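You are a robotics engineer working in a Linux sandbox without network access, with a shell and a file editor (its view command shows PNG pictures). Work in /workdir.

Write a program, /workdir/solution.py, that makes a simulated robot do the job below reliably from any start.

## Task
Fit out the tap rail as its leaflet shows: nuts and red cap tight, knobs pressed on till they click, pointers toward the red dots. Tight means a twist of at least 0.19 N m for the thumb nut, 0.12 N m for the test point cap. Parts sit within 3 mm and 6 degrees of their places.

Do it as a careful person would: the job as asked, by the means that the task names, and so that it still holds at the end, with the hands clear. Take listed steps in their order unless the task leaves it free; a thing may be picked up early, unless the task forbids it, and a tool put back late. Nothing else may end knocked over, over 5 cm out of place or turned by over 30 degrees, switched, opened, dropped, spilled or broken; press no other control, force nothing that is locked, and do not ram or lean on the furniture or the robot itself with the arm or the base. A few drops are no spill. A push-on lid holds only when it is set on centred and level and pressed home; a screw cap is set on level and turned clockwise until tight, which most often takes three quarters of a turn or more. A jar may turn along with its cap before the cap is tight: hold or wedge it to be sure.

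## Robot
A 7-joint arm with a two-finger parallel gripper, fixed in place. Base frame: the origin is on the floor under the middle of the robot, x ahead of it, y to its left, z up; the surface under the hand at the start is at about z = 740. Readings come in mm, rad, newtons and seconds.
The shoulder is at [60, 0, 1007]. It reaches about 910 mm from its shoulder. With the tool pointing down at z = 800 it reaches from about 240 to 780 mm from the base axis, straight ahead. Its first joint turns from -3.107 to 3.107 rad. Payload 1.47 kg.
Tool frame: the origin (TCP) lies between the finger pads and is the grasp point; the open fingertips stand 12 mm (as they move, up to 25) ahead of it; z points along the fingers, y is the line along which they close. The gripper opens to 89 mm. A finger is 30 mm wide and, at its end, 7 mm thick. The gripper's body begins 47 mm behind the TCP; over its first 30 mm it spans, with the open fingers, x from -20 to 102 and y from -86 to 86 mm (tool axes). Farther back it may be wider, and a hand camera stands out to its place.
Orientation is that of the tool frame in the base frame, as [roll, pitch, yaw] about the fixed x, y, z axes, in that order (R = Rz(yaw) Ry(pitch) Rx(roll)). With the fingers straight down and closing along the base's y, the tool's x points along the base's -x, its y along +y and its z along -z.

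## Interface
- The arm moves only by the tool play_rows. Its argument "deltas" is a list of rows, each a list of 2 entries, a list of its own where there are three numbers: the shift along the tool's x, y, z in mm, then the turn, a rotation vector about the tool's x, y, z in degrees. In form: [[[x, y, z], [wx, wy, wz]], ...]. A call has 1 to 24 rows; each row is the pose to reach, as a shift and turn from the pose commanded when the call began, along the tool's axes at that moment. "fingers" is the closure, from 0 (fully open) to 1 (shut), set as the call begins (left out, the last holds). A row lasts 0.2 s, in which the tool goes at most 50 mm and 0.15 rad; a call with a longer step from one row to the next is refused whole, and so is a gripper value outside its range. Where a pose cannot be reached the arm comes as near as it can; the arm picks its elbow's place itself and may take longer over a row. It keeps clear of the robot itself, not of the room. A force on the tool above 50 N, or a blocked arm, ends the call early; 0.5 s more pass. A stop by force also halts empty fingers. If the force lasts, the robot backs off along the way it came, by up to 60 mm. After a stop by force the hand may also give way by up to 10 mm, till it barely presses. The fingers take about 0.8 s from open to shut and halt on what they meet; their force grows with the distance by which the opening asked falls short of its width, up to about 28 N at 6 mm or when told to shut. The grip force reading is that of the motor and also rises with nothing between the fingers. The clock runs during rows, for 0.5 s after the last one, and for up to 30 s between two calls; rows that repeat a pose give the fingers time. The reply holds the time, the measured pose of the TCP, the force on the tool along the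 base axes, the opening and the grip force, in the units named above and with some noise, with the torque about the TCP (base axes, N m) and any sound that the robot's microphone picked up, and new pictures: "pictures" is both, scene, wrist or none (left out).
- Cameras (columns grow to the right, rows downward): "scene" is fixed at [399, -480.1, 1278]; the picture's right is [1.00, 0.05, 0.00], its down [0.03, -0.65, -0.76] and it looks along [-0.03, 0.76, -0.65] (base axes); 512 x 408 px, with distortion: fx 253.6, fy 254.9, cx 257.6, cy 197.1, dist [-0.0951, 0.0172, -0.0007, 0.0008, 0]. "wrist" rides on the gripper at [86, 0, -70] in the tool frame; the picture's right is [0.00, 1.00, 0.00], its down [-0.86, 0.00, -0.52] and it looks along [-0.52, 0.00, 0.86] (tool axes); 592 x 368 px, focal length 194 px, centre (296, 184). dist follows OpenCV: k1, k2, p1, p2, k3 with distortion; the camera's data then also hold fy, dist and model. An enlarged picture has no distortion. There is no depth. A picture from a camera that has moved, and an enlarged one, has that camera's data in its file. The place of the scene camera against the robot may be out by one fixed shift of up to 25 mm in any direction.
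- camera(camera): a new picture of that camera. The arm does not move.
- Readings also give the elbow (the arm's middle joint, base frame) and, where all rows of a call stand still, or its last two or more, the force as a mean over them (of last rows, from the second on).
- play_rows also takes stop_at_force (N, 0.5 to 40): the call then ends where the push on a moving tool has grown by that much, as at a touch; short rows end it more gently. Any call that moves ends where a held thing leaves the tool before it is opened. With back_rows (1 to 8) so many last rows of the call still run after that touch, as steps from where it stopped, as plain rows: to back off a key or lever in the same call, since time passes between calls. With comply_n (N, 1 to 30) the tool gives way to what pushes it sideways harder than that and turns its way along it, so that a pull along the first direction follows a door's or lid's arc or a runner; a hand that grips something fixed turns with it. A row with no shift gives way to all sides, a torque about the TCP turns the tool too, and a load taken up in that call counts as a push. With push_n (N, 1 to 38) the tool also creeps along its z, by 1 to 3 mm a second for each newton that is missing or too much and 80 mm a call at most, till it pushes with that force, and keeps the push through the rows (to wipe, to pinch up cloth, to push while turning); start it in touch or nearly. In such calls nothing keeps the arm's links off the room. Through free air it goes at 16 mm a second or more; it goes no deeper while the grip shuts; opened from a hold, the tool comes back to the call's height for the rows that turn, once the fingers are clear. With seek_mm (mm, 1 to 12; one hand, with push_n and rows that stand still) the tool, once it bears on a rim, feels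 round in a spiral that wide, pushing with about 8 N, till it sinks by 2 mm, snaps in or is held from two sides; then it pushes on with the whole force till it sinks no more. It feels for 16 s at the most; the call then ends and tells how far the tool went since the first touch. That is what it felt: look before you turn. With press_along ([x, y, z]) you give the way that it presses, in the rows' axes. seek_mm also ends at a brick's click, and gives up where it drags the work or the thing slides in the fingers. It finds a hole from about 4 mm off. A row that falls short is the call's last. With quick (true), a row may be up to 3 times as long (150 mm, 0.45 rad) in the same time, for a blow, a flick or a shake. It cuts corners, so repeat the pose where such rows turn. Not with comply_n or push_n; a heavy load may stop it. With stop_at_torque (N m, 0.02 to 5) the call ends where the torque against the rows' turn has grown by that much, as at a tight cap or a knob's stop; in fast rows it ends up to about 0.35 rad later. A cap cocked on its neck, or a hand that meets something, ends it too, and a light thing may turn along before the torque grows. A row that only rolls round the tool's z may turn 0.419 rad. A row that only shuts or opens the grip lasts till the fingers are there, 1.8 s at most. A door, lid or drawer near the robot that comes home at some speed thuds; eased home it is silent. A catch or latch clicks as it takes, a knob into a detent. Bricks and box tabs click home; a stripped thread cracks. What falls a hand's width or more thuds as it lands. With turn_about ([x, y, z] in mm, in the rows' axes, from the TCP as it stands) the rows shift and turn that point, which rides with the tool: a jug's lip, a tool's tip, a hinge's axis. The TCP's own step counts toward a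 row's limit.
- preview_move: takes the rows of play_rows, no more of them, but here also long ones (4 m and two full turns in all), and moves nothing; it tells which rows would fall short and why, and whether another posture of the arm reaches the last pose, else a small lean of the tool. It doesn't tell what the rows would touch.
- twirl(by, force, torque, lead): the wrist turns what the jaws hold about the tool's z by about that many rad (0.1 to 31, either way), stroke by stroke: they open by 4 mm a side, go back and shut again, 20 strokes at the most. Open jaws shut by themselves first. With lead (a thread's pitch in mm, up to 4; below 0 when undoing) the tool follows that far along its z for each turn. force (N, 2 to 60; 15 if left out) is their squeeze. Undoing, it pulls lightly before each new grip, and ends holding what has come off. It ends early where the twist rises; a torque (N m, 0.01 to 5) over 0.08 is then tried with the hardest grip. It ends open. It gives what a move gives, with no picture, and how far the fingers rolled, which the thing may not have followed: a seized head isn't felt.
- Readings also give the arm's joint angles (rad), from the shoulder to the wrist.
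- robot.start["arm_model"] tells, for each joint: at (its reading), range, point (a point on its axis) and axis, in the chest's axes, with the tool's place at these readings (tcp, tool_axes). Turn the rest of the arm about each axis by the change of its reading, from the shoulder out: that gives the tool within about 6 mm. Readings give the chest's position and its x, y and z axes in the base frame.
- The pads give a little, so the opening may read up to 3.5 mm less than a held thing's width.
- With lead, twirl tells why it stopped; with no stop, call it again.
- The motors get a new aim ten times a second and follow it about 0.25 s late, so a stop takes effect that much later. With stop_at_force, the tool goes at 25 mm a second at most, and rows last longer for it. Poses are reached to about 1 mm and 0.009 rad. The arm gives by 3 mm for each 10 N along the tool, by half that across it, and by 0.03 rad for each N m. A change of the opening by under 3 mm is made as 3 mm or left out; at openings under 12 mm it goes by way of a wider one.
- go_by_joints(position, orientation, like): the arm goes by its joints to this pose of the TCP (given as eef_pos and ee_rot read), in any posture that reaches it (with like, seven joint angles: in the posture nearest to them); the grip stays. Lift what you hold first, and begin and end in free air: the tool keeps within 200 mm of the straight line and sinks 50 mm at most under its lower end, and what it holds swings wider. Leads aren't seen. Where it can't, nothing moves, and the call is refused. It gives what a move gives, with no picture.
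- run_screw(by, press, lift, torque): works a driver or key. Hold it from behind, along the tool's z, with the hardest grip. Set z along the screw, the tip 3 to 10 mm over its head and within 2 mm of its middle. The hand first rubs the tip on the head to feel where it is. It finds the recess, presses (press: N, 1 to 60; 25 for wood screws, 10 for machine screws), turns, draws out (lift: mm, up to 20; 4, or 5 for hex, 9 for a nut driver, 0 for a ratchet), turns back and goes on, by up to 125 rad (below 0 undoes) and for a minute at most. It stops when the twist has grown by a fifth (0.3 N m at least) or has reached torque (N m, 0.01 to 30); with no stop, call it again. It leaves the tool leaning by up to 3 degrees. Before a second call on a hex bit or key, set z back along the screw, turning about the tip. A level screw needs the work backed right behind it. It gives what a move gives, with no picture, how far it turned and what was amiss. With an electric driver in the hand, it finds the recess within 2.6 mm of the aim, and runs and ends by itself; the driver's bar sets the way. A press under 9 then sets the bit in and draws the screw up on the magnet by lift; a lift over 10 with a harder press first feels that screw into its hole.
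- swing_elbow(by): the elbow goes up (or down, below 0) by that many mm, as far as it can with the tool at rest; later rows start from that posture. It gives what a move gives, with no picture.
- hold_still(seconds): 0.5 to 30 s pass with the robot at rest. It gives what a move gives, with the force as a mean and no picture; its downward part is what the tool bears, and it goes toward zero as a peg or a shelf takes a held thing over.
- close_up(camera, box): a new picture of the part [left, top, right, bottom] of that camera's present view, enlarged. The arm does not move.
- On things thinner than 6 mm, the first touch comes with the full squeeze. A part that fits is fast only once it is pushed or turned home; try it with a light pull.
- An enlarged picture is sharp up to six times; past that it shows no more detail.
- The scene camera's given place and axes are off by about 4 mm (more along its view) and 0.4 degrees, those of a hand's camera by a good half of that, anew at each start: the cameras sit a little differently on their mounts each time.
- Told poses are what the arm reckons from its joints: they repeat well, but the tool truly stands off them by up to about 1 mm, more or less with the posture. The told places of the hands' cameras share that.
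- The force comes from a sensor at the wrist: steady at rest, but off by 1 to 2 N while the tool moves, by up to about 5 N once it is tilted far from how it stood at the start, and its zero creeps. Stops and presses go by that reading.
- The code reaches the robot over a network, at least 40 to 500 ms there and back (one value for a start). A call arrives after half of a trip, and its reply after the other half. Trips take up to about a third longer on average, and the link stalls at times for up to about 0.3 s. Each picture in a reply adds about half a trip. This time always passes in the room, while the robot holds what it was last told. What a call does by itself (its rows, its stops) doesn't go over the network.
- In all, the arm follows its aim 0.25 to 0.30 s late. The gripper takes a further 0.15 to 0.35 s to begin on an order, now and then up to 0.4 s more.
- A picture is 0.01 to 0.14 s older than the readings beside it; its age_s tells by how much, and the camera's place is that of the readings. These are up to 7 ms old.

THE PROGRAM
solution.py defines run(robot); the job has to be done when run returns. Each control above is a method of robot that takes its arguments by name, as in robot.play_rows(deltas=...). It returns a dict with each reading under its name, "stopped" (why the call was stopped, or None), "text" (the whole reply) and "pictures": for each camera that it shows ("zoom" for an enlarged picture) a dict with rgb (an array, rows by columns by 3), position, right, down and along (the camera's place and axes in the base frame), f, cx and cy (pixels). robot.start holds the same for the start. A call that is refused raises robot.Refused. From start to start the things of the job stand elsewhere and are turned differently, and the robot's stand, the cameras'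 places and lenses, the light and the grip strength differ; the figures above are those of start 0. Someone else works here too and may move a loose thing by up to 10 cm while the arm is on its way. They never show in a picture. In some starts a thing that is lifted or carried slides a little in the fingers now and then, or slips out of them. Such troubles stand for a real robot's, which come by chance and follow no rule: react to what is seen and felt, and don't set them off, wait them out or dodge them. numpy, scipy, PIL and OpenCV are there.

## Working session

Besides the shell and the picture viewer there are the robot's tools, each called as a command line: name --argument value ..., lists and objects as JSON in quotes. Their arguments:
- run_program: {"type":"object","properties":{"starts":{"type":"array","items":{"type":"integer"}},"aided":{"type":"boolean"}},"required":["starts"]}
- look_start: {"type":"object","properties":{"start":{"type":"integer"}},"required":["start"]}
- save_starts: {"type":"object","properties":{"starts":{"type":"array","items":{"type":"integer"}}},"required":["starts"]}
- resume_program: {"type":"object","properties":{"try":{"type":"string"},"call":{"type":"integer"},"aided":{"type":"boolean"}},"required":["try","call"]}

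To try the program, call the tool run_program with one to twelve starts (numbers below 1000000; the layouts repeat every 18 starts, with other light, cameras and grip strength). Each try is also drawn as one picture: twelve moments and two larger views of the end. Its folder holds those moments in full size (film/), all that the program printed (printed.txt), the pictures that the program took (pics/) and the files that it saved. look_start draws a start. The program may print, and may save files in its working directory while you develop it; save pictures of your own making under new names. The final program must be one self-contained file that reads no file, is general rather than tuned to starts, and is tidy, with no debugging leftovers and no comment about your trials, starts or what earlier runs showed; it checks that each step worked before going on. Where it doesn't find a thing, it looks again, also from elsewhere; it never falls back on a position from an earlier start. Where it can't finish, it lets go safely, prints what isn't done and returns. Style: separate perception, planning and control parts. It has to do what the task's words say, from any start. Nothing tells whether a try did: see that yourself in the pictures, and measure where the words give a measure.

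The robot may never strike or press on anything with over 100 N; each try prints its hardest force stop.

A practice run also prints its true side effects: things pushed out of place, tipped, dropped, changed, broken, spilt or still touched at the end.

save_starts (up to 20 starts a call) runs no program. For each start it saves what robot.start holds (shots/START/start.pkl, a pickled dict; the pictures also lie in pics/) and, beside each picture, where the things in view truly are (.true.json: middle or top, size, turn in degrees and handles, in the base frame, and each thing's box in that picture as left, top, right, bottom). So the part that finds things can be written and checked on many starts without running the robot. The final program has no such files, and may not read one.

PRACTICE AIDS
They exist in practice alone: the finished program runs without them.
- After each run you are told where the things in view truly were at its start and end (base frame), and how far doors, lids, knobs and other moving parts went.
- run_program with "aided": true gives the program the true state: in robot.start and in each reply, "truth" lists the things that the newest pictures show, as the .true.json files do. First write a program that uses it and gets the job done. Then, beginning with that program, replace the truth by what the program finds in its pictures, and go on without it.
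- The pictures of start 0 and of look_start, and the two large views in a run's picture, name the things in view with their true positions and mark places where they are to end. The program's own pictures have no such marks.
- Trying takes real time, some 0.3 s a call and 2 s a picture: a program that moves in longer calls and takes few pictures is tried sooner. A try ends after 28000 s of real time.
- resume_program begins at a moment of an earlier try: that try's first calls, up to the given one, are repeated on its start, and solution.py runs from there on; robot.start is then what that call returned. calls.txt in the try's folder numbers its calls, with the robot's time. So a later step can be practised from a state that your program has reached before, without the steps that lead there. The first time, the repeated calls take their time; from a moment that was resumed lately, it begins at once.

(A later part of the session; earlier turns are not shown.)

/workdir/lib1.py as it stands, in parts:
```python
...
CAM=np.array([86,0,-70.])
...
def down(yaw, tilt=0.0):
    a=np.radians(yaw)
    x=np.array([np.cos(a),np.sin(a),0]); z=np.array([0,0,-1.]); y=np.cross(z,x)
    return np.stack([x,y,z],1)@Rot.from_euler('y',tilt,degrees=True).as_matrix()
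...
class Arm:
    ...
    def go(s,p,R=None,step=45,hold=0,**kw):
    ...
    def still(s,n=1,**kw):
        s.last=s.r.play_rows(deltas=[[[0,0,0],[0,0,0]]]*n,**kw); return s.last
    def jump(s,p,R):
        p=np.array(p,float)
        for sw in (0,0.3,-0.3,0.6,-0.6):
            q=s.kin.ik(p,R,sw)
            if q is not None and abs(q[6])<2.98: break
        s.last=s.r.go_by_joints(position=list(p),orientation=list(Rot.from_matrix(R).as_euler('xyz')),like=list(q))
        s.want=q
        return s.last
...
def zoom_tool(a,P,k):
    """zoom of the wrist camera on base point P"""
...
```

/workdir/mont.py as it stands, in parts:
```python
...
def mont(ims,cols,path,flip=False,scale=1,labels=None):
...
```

View /workdir/tmp/a.png

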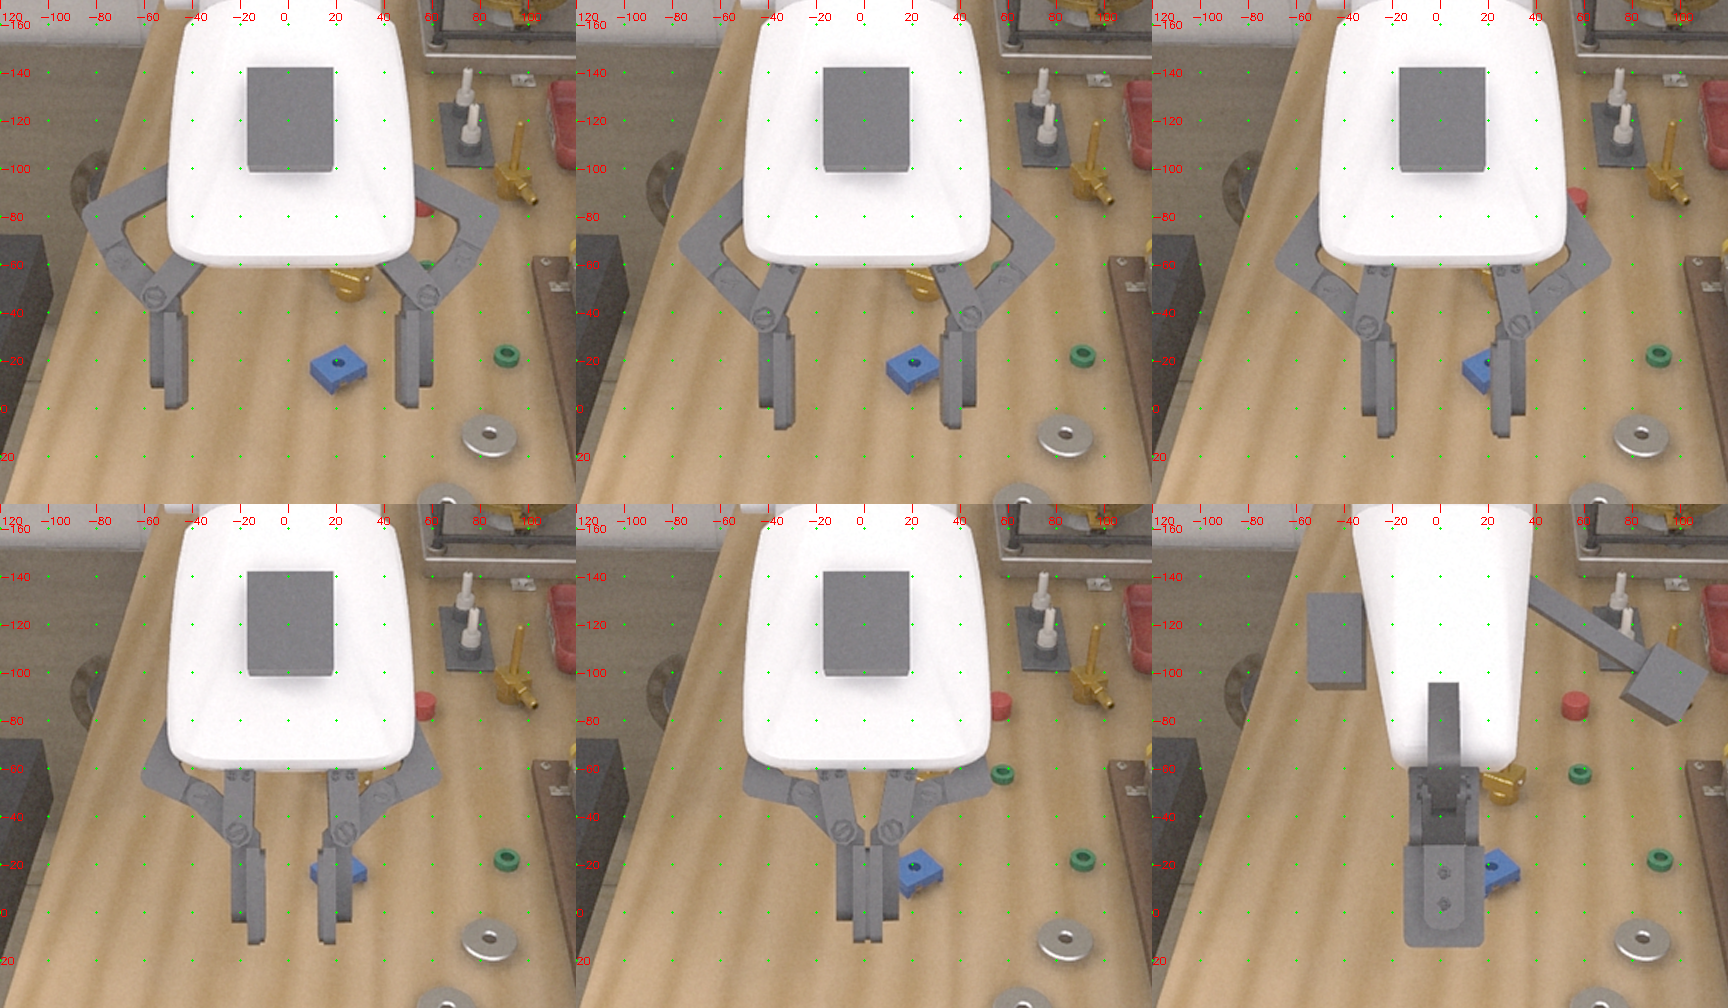

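View /workdir/tmp/b.png

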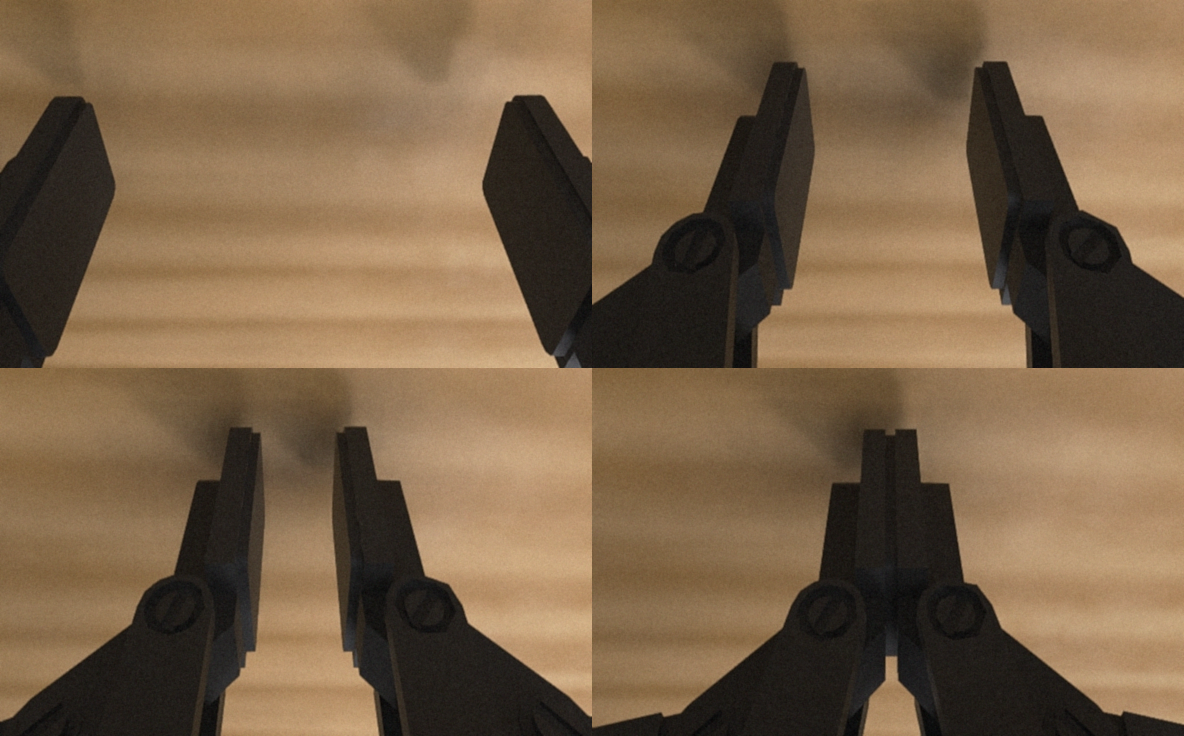

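```bash
cd /workdir; cat lib1.py > solution.py; cat >> solution.py <<'EOF'
STORE={}
def run(robot):
    a=Arm(robot)
    a.jump([450,-100,900],down(30))
    p0,R0=a.p,a.R
    def rep(tag):
        print(tag,R0.T@(a.p-p0),np.degrees(Rot.from_matrix(R0.T@a.R).as_rotvec()))
    for d in [[.3,0,0]]*7+[[0,.4,0]]*4+[[0,0,.7]]*3+[[5.3,0,0],[-5.7,0,0],[10.5,2.25,0]]:
        a.last=robot.play_rows(deltas=[[d,[0,0,0]]]); rep(d)
    for w in [[0,.2,0]]*5+[[0,0,.3]]*3+[[0,0,10.2]]:
        a.last=robot.play_rows(deltas=[[[0,0,0],w]]); rep(w)
    for d in [[0,0,0]]*2+[[0,0,20],[0,0,-20]]:
        a.last=robot.play_rows(deltas=[[d,[0,0,0]]]); rep(d)
    for d in ([0,0,0],[.3,0,0],[.6,0,0],[.6,.3,0],[.6,.3,20],[.6,.3,0]):
        a.jump(p0+R0@d,R0); rep(('j',d))
    a.still(fingers=0)
    # rail views
    for name,yaw,tilt,dist in (('a',0,0,150),('b',90,0,150),('c',-90,0,150),('d',160,0,150),('e',150,-30,150)):
        for i,y in enumerate((142,100,30,-40,-85,-140)):
            P=np.array([590,y,[845,795,795,795,845,795][i]])
            R=down(yaw,tilt); ang=np.radians(35); los=R@np.array([-np.sin(ang),0,np.cos(ang)])
            p=P-los*dist-R@CAM; p[2]=max(p[2],890)
            if i==0:
                a.go(a.p+[0,0,60]); a.jump(p+[0,0,50],R)
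            a.go(p,R,hold=1)
            STORE[f'{name}{i}']=zoom_tool(a,P-[0,0,5],3)
    pickle.dump(STORE,open('store.pkl','wb'))
EOF
```

```text
(no output)
```

run_program --starts '[0]'

```text
start 0: the program ran to its end; ended at 139 s after 108 calls; force stops 0; side effects: none; picture: runs/007_start0/film.png
truly, at the start (base frame, mm): tap seal middle [527.0, 81.0, 744.0], turned 171.0 degrees; gas tap middle [403.0, 159.0, 776.0], turned 63.0 degrees; spark switch middle [693.0, -119.0, 746.0], turned -149.0 degrees; bezel middle [475.0, -59.0, 744.0], turned -173.0 degrees; tap seal middle [475.0, 177.0, 744.0], turned -173.0 degrees; gas tap middle [558.0, 278.0, 776.0], turned -160.0 degrees; spark switch middle [755.0, -149.0, 746.0], turned -118.0 degrees; bezel middle [507.0, 1.0, 744.0], turned -18.0 degrees; tap seal middle [412.0, 267.0, 744.0], turned 102.0 degrees; gas tap middle [702.0, 264.0, 776.0], turned -140.0 degrees; spark switch middle [407.0, 60.0, 746.0], turned -143.0 degrees; bezel middle [515.0, -194.0, 744.0], turned -81.0 degrees; control panel middle [713.0, 55.0, 745.0], turned -88.0 degrees; control knob middle [507.0, -288.0, 753.0], turned 78.0 degrees; control knob middle [704.0, -270.0, 753.0], turned -100.0 degrees; control knob middle [656.0, -211.0, 753.0], turned -20.0 degrees
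truly, at the end (base frame, mm): tap seal middle [527.0, 81.0, 744.0], turned 171.0 degrees; gas tap middle [403.0, 159.0, 776.0], turned 63.0 degrees; spark switch middle [693.0, -119.0, 746.0], turned -149.0 degrees; bezel middle [475.0, -59.0, 744.0], turned -173.0 degrees; spark switch middle [755.0, -149.0, 746.0], turned -118.0 degrees; bezel middle [507.0, 1.0, 744.0], turned -18.0 degrees; gas tap middle [702.0, 264.0, 776.0], turned -140.0 degrees; spark switch middle [407.0, 60.0, 746.0], turned -143.0 degrees; bezel middle [515.0, -194.0, 744.0], turned -81.0 degrees; control panel middle [713.0, 55.0, 745.0], turned -88.0 degrees; control knob middle [507.0, -288.0, 753.0], turned 78.0 degrees; control knob middle [704.0, -270.0, 753.0], turned -100.0 degrees; control knob middle [656.0, -211.0, 753.0], turned -20.0 degrees; thumb nut middle [362.0, 298.0, 747.0], turned -26.0 degrees; test point cap middle [476.0, 265.0, 748.0], turned 155.0 degrees; orange t-shirt middle [651.0, -456.0, 773.0], its own corners (two of the hem, then the upper outer ends) [[570.0, -463.0, 741.0], [642.0, -451.0, 741.0], [696.0, -557.0, 741.0], [594.0, -381.0, 741.0]], the middle of its top edge [736.0, -479.0, 743.0], 21% lying open
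[0.3, 0, 0] [ 0.09 -0.76  0.3 ] [ 0.   -0.06 -0.23]
[0.3, 0, 0] [ 0.09 -0.76  0.3 ] [ 0.   -0.06 -0.23]
[0.3, 0, 0] [ 1.18 -0.25  0.3 ] [ 0.   -0.06 -0.23]
[0.3, 0, 0] [ 1.54 -1.08  0.3 ] [ 0.   -0.06 -0.23]
[0.3, 0, 0] [ 1.49 -0.99  0.3 ] [ 0.   -0.06 -0.23]
[0.3, 0, 0] [ 1.49 -0.99  0.3 ] [ 0.   -0.06 -0.23]
[0.3, 0, 0] [ 2.54 -0.62  0.4 ] [ 0.   -0.06 -0.23]
[0, 0.4, 0] [ 2.41 -0.58  0.3 ] [ 0.   -0.06 -0.23]
[0, 0.4, 0] [ 2.41 -0.58  0.3 ] [ 0.   -0.06 -0.23]
[0, 0.4, 0] [1.85 0.6  0.2 ] [ 0.   -0.06 -0.23]
[0, 0.4, 0] [1.9  0.51 0.2 ] [ 0.   -0.06 -0.23]
[0, 0, 0.7] [1.9  0.51 0.2 ] [ 0.   -0.06 -0.23]
[0, 0, 0.7] [2.11 0.75 1.4 ] [ 0.   -0.06 -0.23]
[0, 0, 0.7] [2.02 0.7  1.4 ] [ 0.   -0.06 -0.23]
[5.3, 0, 0] [7.48 0.83 1.71] [ 0.   -0.06 -0.23]
[-5.7, 0, 0] [1.88 0.74 2.1 ] [ 0.   -0.06 -0.23]
[10.5, 2.25, 0] [12.73  2.92  2.11] [ 0.   -0.06 -0.23]
[0, 0.2, 0] [12.51  2.9   2.01] [ 0.   -0.06 -0.23]
[0, 0.2, 0] [12.37  2.94  1.91] [-0.18  0.46 -0.23]
[0, 0.2, 0] [12.42  2.85  2.01] [-0.18  0.46 -0.23]
[0, 0.2, 0] [12.42  2.85  2.01] [-0.18  0.46 -0.23]
[0, 0.2, 0] [12.2   2.84  2.01] [ 0.    1.03 -0.12]
[0, 0, 0.3] [12.29  2.89  2.01] [ 0.    1.03 -0.23]
[0, 0, 0.3] [12.29  2.89  2.01] [-0.    1.03  0.28]
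[0, 0, 0.3] [12.29  2.89  2.01] [-0.01  1.03  0.86]
[0, 0, 10.2] [12.24  2.98  2.01] [-0.12  1.16 11.  ]
[0, 0, 0] [12.37  2.94  2.01] [-0.12  1.16 10.88]
[0, 0, 0] [12.37  2.94  1.91] [-0.12  1.16 10.88]
[0, 0, 20] [11.96  2.86 22.41] [ 0.01  1.06 10.88]
[0, 0, -20] [12.28  3.11  1.51] [-0.12  1.16 10.88]
('j', [0, 0, 0]) [-0.47 -0.38  0.6 ] [ 0.11  0.11 -0.  ]
('j', [0.3, 0, 0]) [-0.43 -0.25  0.5 ] [0.11 0.17 0.11]
('j', [0.6, 0, 0]) [0.92 0.41 0.6 ] [0.11 0.17 0.11]
('j', [0.6, 0.3, 0]) [0.92 0.41 0.5 ] [0.11 0.17 0.11]
('j', [0.6, 0.3, 20]) [ 0.64  0.29 19.8 ] [0.11 0.06 0.11]
('j', [0.6, 0.3, 0]) [ 0.66  0.26 -0.1 ] [0.11 0.17 0.11]
```

```bash
cd /workdir; ./py -c "
import pickle; from mont import *
S=pickle.load(open('runs/007_start0/store.pkl','rb'))
ks=['a0','a2','a5','b0','b2','b5','e0','e2','e5']
mont([S[k] for k in ks],3,'tmp/a.png',labels=ks)
"
```

```text
(no output)
```

View /workdir/tmp/a.png

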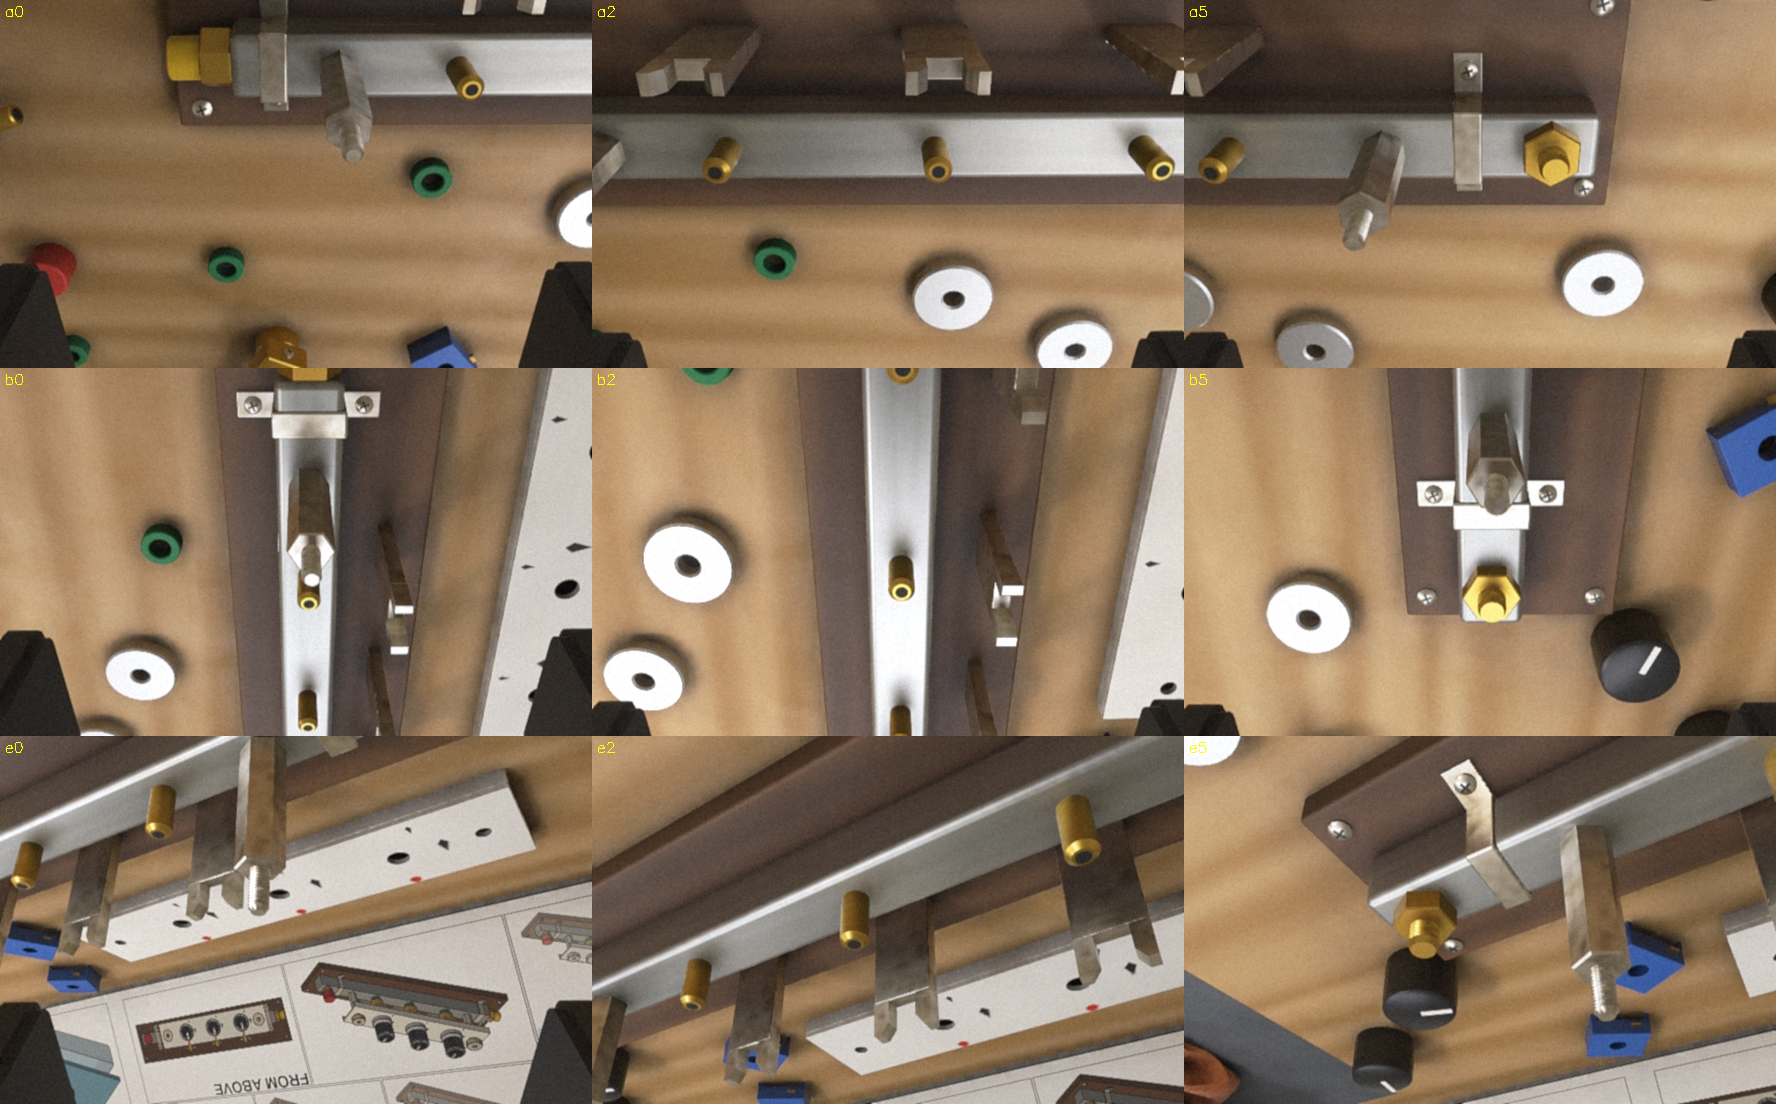

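```bash
cd /workdir; cat > tmp/ba.py <<'EOF'
import pickle,cv2,numpy as np
from lib1 import *
from scipy.optimize import least_squares
from scipy.ndimage import map_coordinates,gaussian_filter
S=pickle.load(open('runs/007_start0/store.pkl','rb'))
def camof(p,h):
    C=np.stack([p['right'],p['down'],p['along']],1)
    return p['position']+C@h[:3], C@Rot.from_rotvec(h[3:6]/100).as_matrix()
def pj(p,h,P):
    o,C=camof(p,h); d=(np.atleast_2d(P)-o)@C
    return np.array([p['cx'],p['cy']])+p['f']*d[:,:2]/d[:,2:]
def tri(obs,h=np.zeros(6)):
    r=least_squares(lambda P:np.concatenate([pj(S[k],h,P)[0]-uv for k,uv in obs.items()]),[590,30,790.]); return r.x,np.abs(r.fun).max()
if __name__=='__main__':
  N,e=tri({'a2':(345,172),'b2':(309,224),'e2':(262,206)}); print(N,e)
  pts=[N+[0,70*i,0] for i in (1,0,-1)]
  obs=[]
  for k,p in S.items():
    g=gaussian_filter(p['rgb'][...,0].astype(float),0.7)
    for j,P in enumerate(pts):
        uv=pj(p,np.zeros(6),P)[0]
        if not(25<uv[0]<567 and 25<uv[1]<343): continue
        t=np.linspace(0,2*np.pi,32,endpoint=False); c=np.stack([np.cos(t),np.sin(t),0*t],1)
        a=pj(p,np.zeros(6),P+c*1.5)-uv; b=pj(p,np.zeros(6),P+c*2.9)-uv
        def sc(u):
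            A=map_coordinates(g,[(u[:,1:]+a[:,1]-.5),(u[:,:1]+a[:,0]-.5)],order=1); B=map_coordinates(g,[(u[:,1:]+b[:,1]-.5),(u[:,:1]+b[:,0]-.5)],order=1)
            return np.log((B+5)/(A+5)).mean(1)
        best=uv
        for rng,st in ((20,1),(1.5,.1)):
            G=np.stack(np.meshgrid(*[np.arange(-rng,rng+.01,st)]*2),-1).reshape(-1,2)+best
            s=sc(G); best=G[s.argmax()]
        if s.max()>0.5: obs.append((k,j,best,s.max()))
  print(len(obs))
  def res(x): return np.concatenate([(pj(S[k],x[:6],x[6+3*j:9+3*j])[0]-uv)*np.linalg.norm(S[k]['position']-pts[j])/S[k]['f'] for k,j,uv,_ in obs])
  r=least_squares(res,np.r_[np.zeros(6),np.ravel(pts)],loss='soft_l1',f_scale=.2)
  print(r.x[:6],r.x[6:].reshape(3,3))
  for (k,j,uv,s),e in zip(obs,r.fun.reshape(-1,2)): print(k,j,e,end='; ')
  np.save('tmp/h0.npy',r.x)
EOF
./py tmp/ba.py
```

```text
[595.17  14.27 789.34] 1.744084705184605
39
[-0.64 -0.26  2.94 -0.32 -0.07  0.48] [[594.82  84.51 791.29]
 [594.78  14.41 791.24]
 [594.84 -55.68 791.29]]
a0 0 [0.09 0.03]; a1 0 [ 0.12 -0.32]; a1 1 [-0.04 -0.26]; a2 0 [-0.05  0.1 ]; a2 1 [-0.02  0.14]; a2 2 [-0.26  0.1 ]; a3 1 [ 0.1 -0. ]; a3 2 [ 0.12 -0.09]; a4 2 [ 0.1  -0.21]; a5 2 [-0.15 -0.03]; b0 0 [ 0.01 -0.16]; b1 0 [-0.04 -0.28]; b2 1 [0.07 0.03]; b3 2 [ 0.13 -0.09]; c1 0 [-0.05  0.11]; c2 0 [-0.   0.1]; c2 1 [0.06 0.08]; c3 1 [ 0.19 -0.08]; c3 2 [ 0.13 -0.04]; c4 1 [0.02 0.07]; c4 2 [0.03 0.17]; d0 0 [-0.03 -0.05]; d1 0 [0.11 0.05]; d1 1 [ 0.05 -0.09]; d2 0 [0.11 0.09]; d2 1 [ 0.   -0.08]; d2 2 [-0.03 -0.04]; d3 1 [0.06 0.2 ]; d3 2 [-0.05  0.12]; d4 2 [-0.24 -0.  ]; d5 2 [0.26 0.2 ]; e0 0 [-0.34 -0.05]; e1 0 [-0.14 -0.11]; e1 1 [6.56 2.15]; e2 0 [-0.18  0.19]; e2 1 [-0.25  0.04]; e2 2 [-0.41  0.02]; e3 1 [-0.11 -0.16]; e3 2 [-0.05 -0.19]; 
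```

```bash
cd /workdir; cat lib1.py > solution.py; cat >> solution.py <<'EOF'
STORE={}
def run(robot):
    a=Arm(robot)
    parts={'tap':([403,159,775],3),'sw':([407,60,746],6),'bez':([475,-59,744],5),'seal':([412,267,744],6),'nut':([362,298,747],6),'cap':([476,265,748],6),'knob':([507,-288,753],5)}
    for name,yaw,tilt in (('a',0,0),('b',110,-20),('c',-110,-20),('d',30,-45)):
        R=down(yaw,tilt); ang=np.radians(35); los=R@np.array([-np.sin(ang),0,np.cos(ang)])
        for n,(P,k) in parts.items():
            P=np.array(P,float)
            p=P-los*190-R@CAM; p[2]=max(p[2],865)
            if name=='d' and P[0]>450: continue
            a.go(a.p+[0,0,max(0,960-a.p[2])])
            try: a.jump([p[0],p[1],960],R)
            except Exception as e: print(name,n,e); continue
            a.go(p,R,hold=1)
            STORE[f'{n}_{name}']=zoom_tool(a,P,k)
    a.go(a.p+[0,0,100])
    R=down(170,-35); a.jump(np.array([730,130,1000])-R@CAM,R)
    STORE['leafw']=zoom_tool(a,a.p,1)
    for i,(u,v) in enumerate(((360,100),(420,100),(300,100),(360,150),(300,150),(420,150))):
        STORE[f'leaf{i}']=robot.close_up(camera='wrist',box=[u-74,v-46,u+74,v+46])['pictures']['zoom']
    pickle.dump(STORE,open('store.pkl','wb'))
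EOF
```

```text
(no output)
```

run_program --starts '[0]'

```text
start 0: the program ran to its end; ended at 175 s after 106 calls; force stops 0; side effects: none; picture: runs/008_start0/film.png
truly, at the start (base frame, mm): tap seal middle [527.0, 81.0, 744.0], turned 171.0 degrees; gas tap middle [403.0, 159.0, 776.0], turned 63.0 degrees; spark switch middle [693.0, -119.0, 746.0], turned -149.0 degrees; bezel middle [475.0, -59.0, 744.0], turned -173.0 degrees; tap seal middle [475.0, 177.0, 744.0], turned -173.0 degrees; gas tap middle [558.0, 278.0, 776.0], turned -160.0 degrees; spark switch middle [755.0, -149.0, 746.0], turned -118.0 degrees; bezel middle [507.0, 1.0, 744.0], turned -18.0 degrees; tap seal middle [412.0, 267.0, 744.0], turned 102.0 degrees; gas tap middle [702.0, 264.0, 776.0], turned -140.0 degrees; spark switch middle [407.0, 60.0, 746.0], turned -143.0 degrees; bezel middle [515.0, -194.0, 744.0], turned -81.0 degrees; control panel middle [713.0, 55.0, 745.0], turned -88.0 degrees; control knob middle [507.0, -288.0, 753.0], turned 78.0 degrees; control knob middle [704.0, -270.0, 753.0], turned -100.0 degrees; control knob middle [656.0, -211.0, 753.0], turned -20.0 degrees
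truly, at the end (base frame, mm): tap seal middle [527.0, 81.0, 744.0], turned 171.0 degrees; gas tap middle [403.0, 159.0, 776.0], turned 63.0 degrees; spark switch middle [693.0, -119.0, 746.0], turned -149.0 degrees; bezel middle [475.0, -59.0, 744.0], turned -173.0 degrees; gas tap middle [558.0, 278.0, 776.0], turned -160.0 degrees; spark switch middle [755.0, -149.0, 746.0], turned -118.0 degrees; bezel middle [507.0, 1.0, 744.0], turned -18.0 degrees; gas tap middle [702.0, 264.0, 776.0], turned -140.0 degrees; spark switch middle [407.0, 60.0, 746.0], turned -143.0 degrees; bezel middle [515.0, -194.0, 744.0], turned -81.0 degrees; control panel middle [713.0, 55.0, 745.0], turned -88.0 degrees; control knob middle [507.0, -288.0, 753.0], turned 78.0 degrees; control knob middle [704.0, -270.0, 753.0], turned -100.0 degrees; control knob middle [656.0, -211.0, 753.0], turned -20.0 degrees; thumb nut middle [631.0, 260.0, 747.0], turned 39.0 degrees; thumb nut middle [362.0, 298.0, 747.0], turned -26.0 degrees
d seal 'NoneType' object is not iterable
```

```bash
cd /workdir; ./py -c "
import pickle; from mont import *
S=pickle.load(open('runs/008_start0/store.pkl','rb'))
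ks=['tap_a','tap_b','tap_c','tap_d','sw_a','sw_c','sw_d','nut_d','leaf0','leaf1','leaf2','leaf3']
for k in ks[8:]: S[k]['rgb']=S[k]['rgb'][::-1,::-1]
mont([S[k] for k in ks],3,'tmp/a.png',labels=ks)
"
```

```text
(no output)
```

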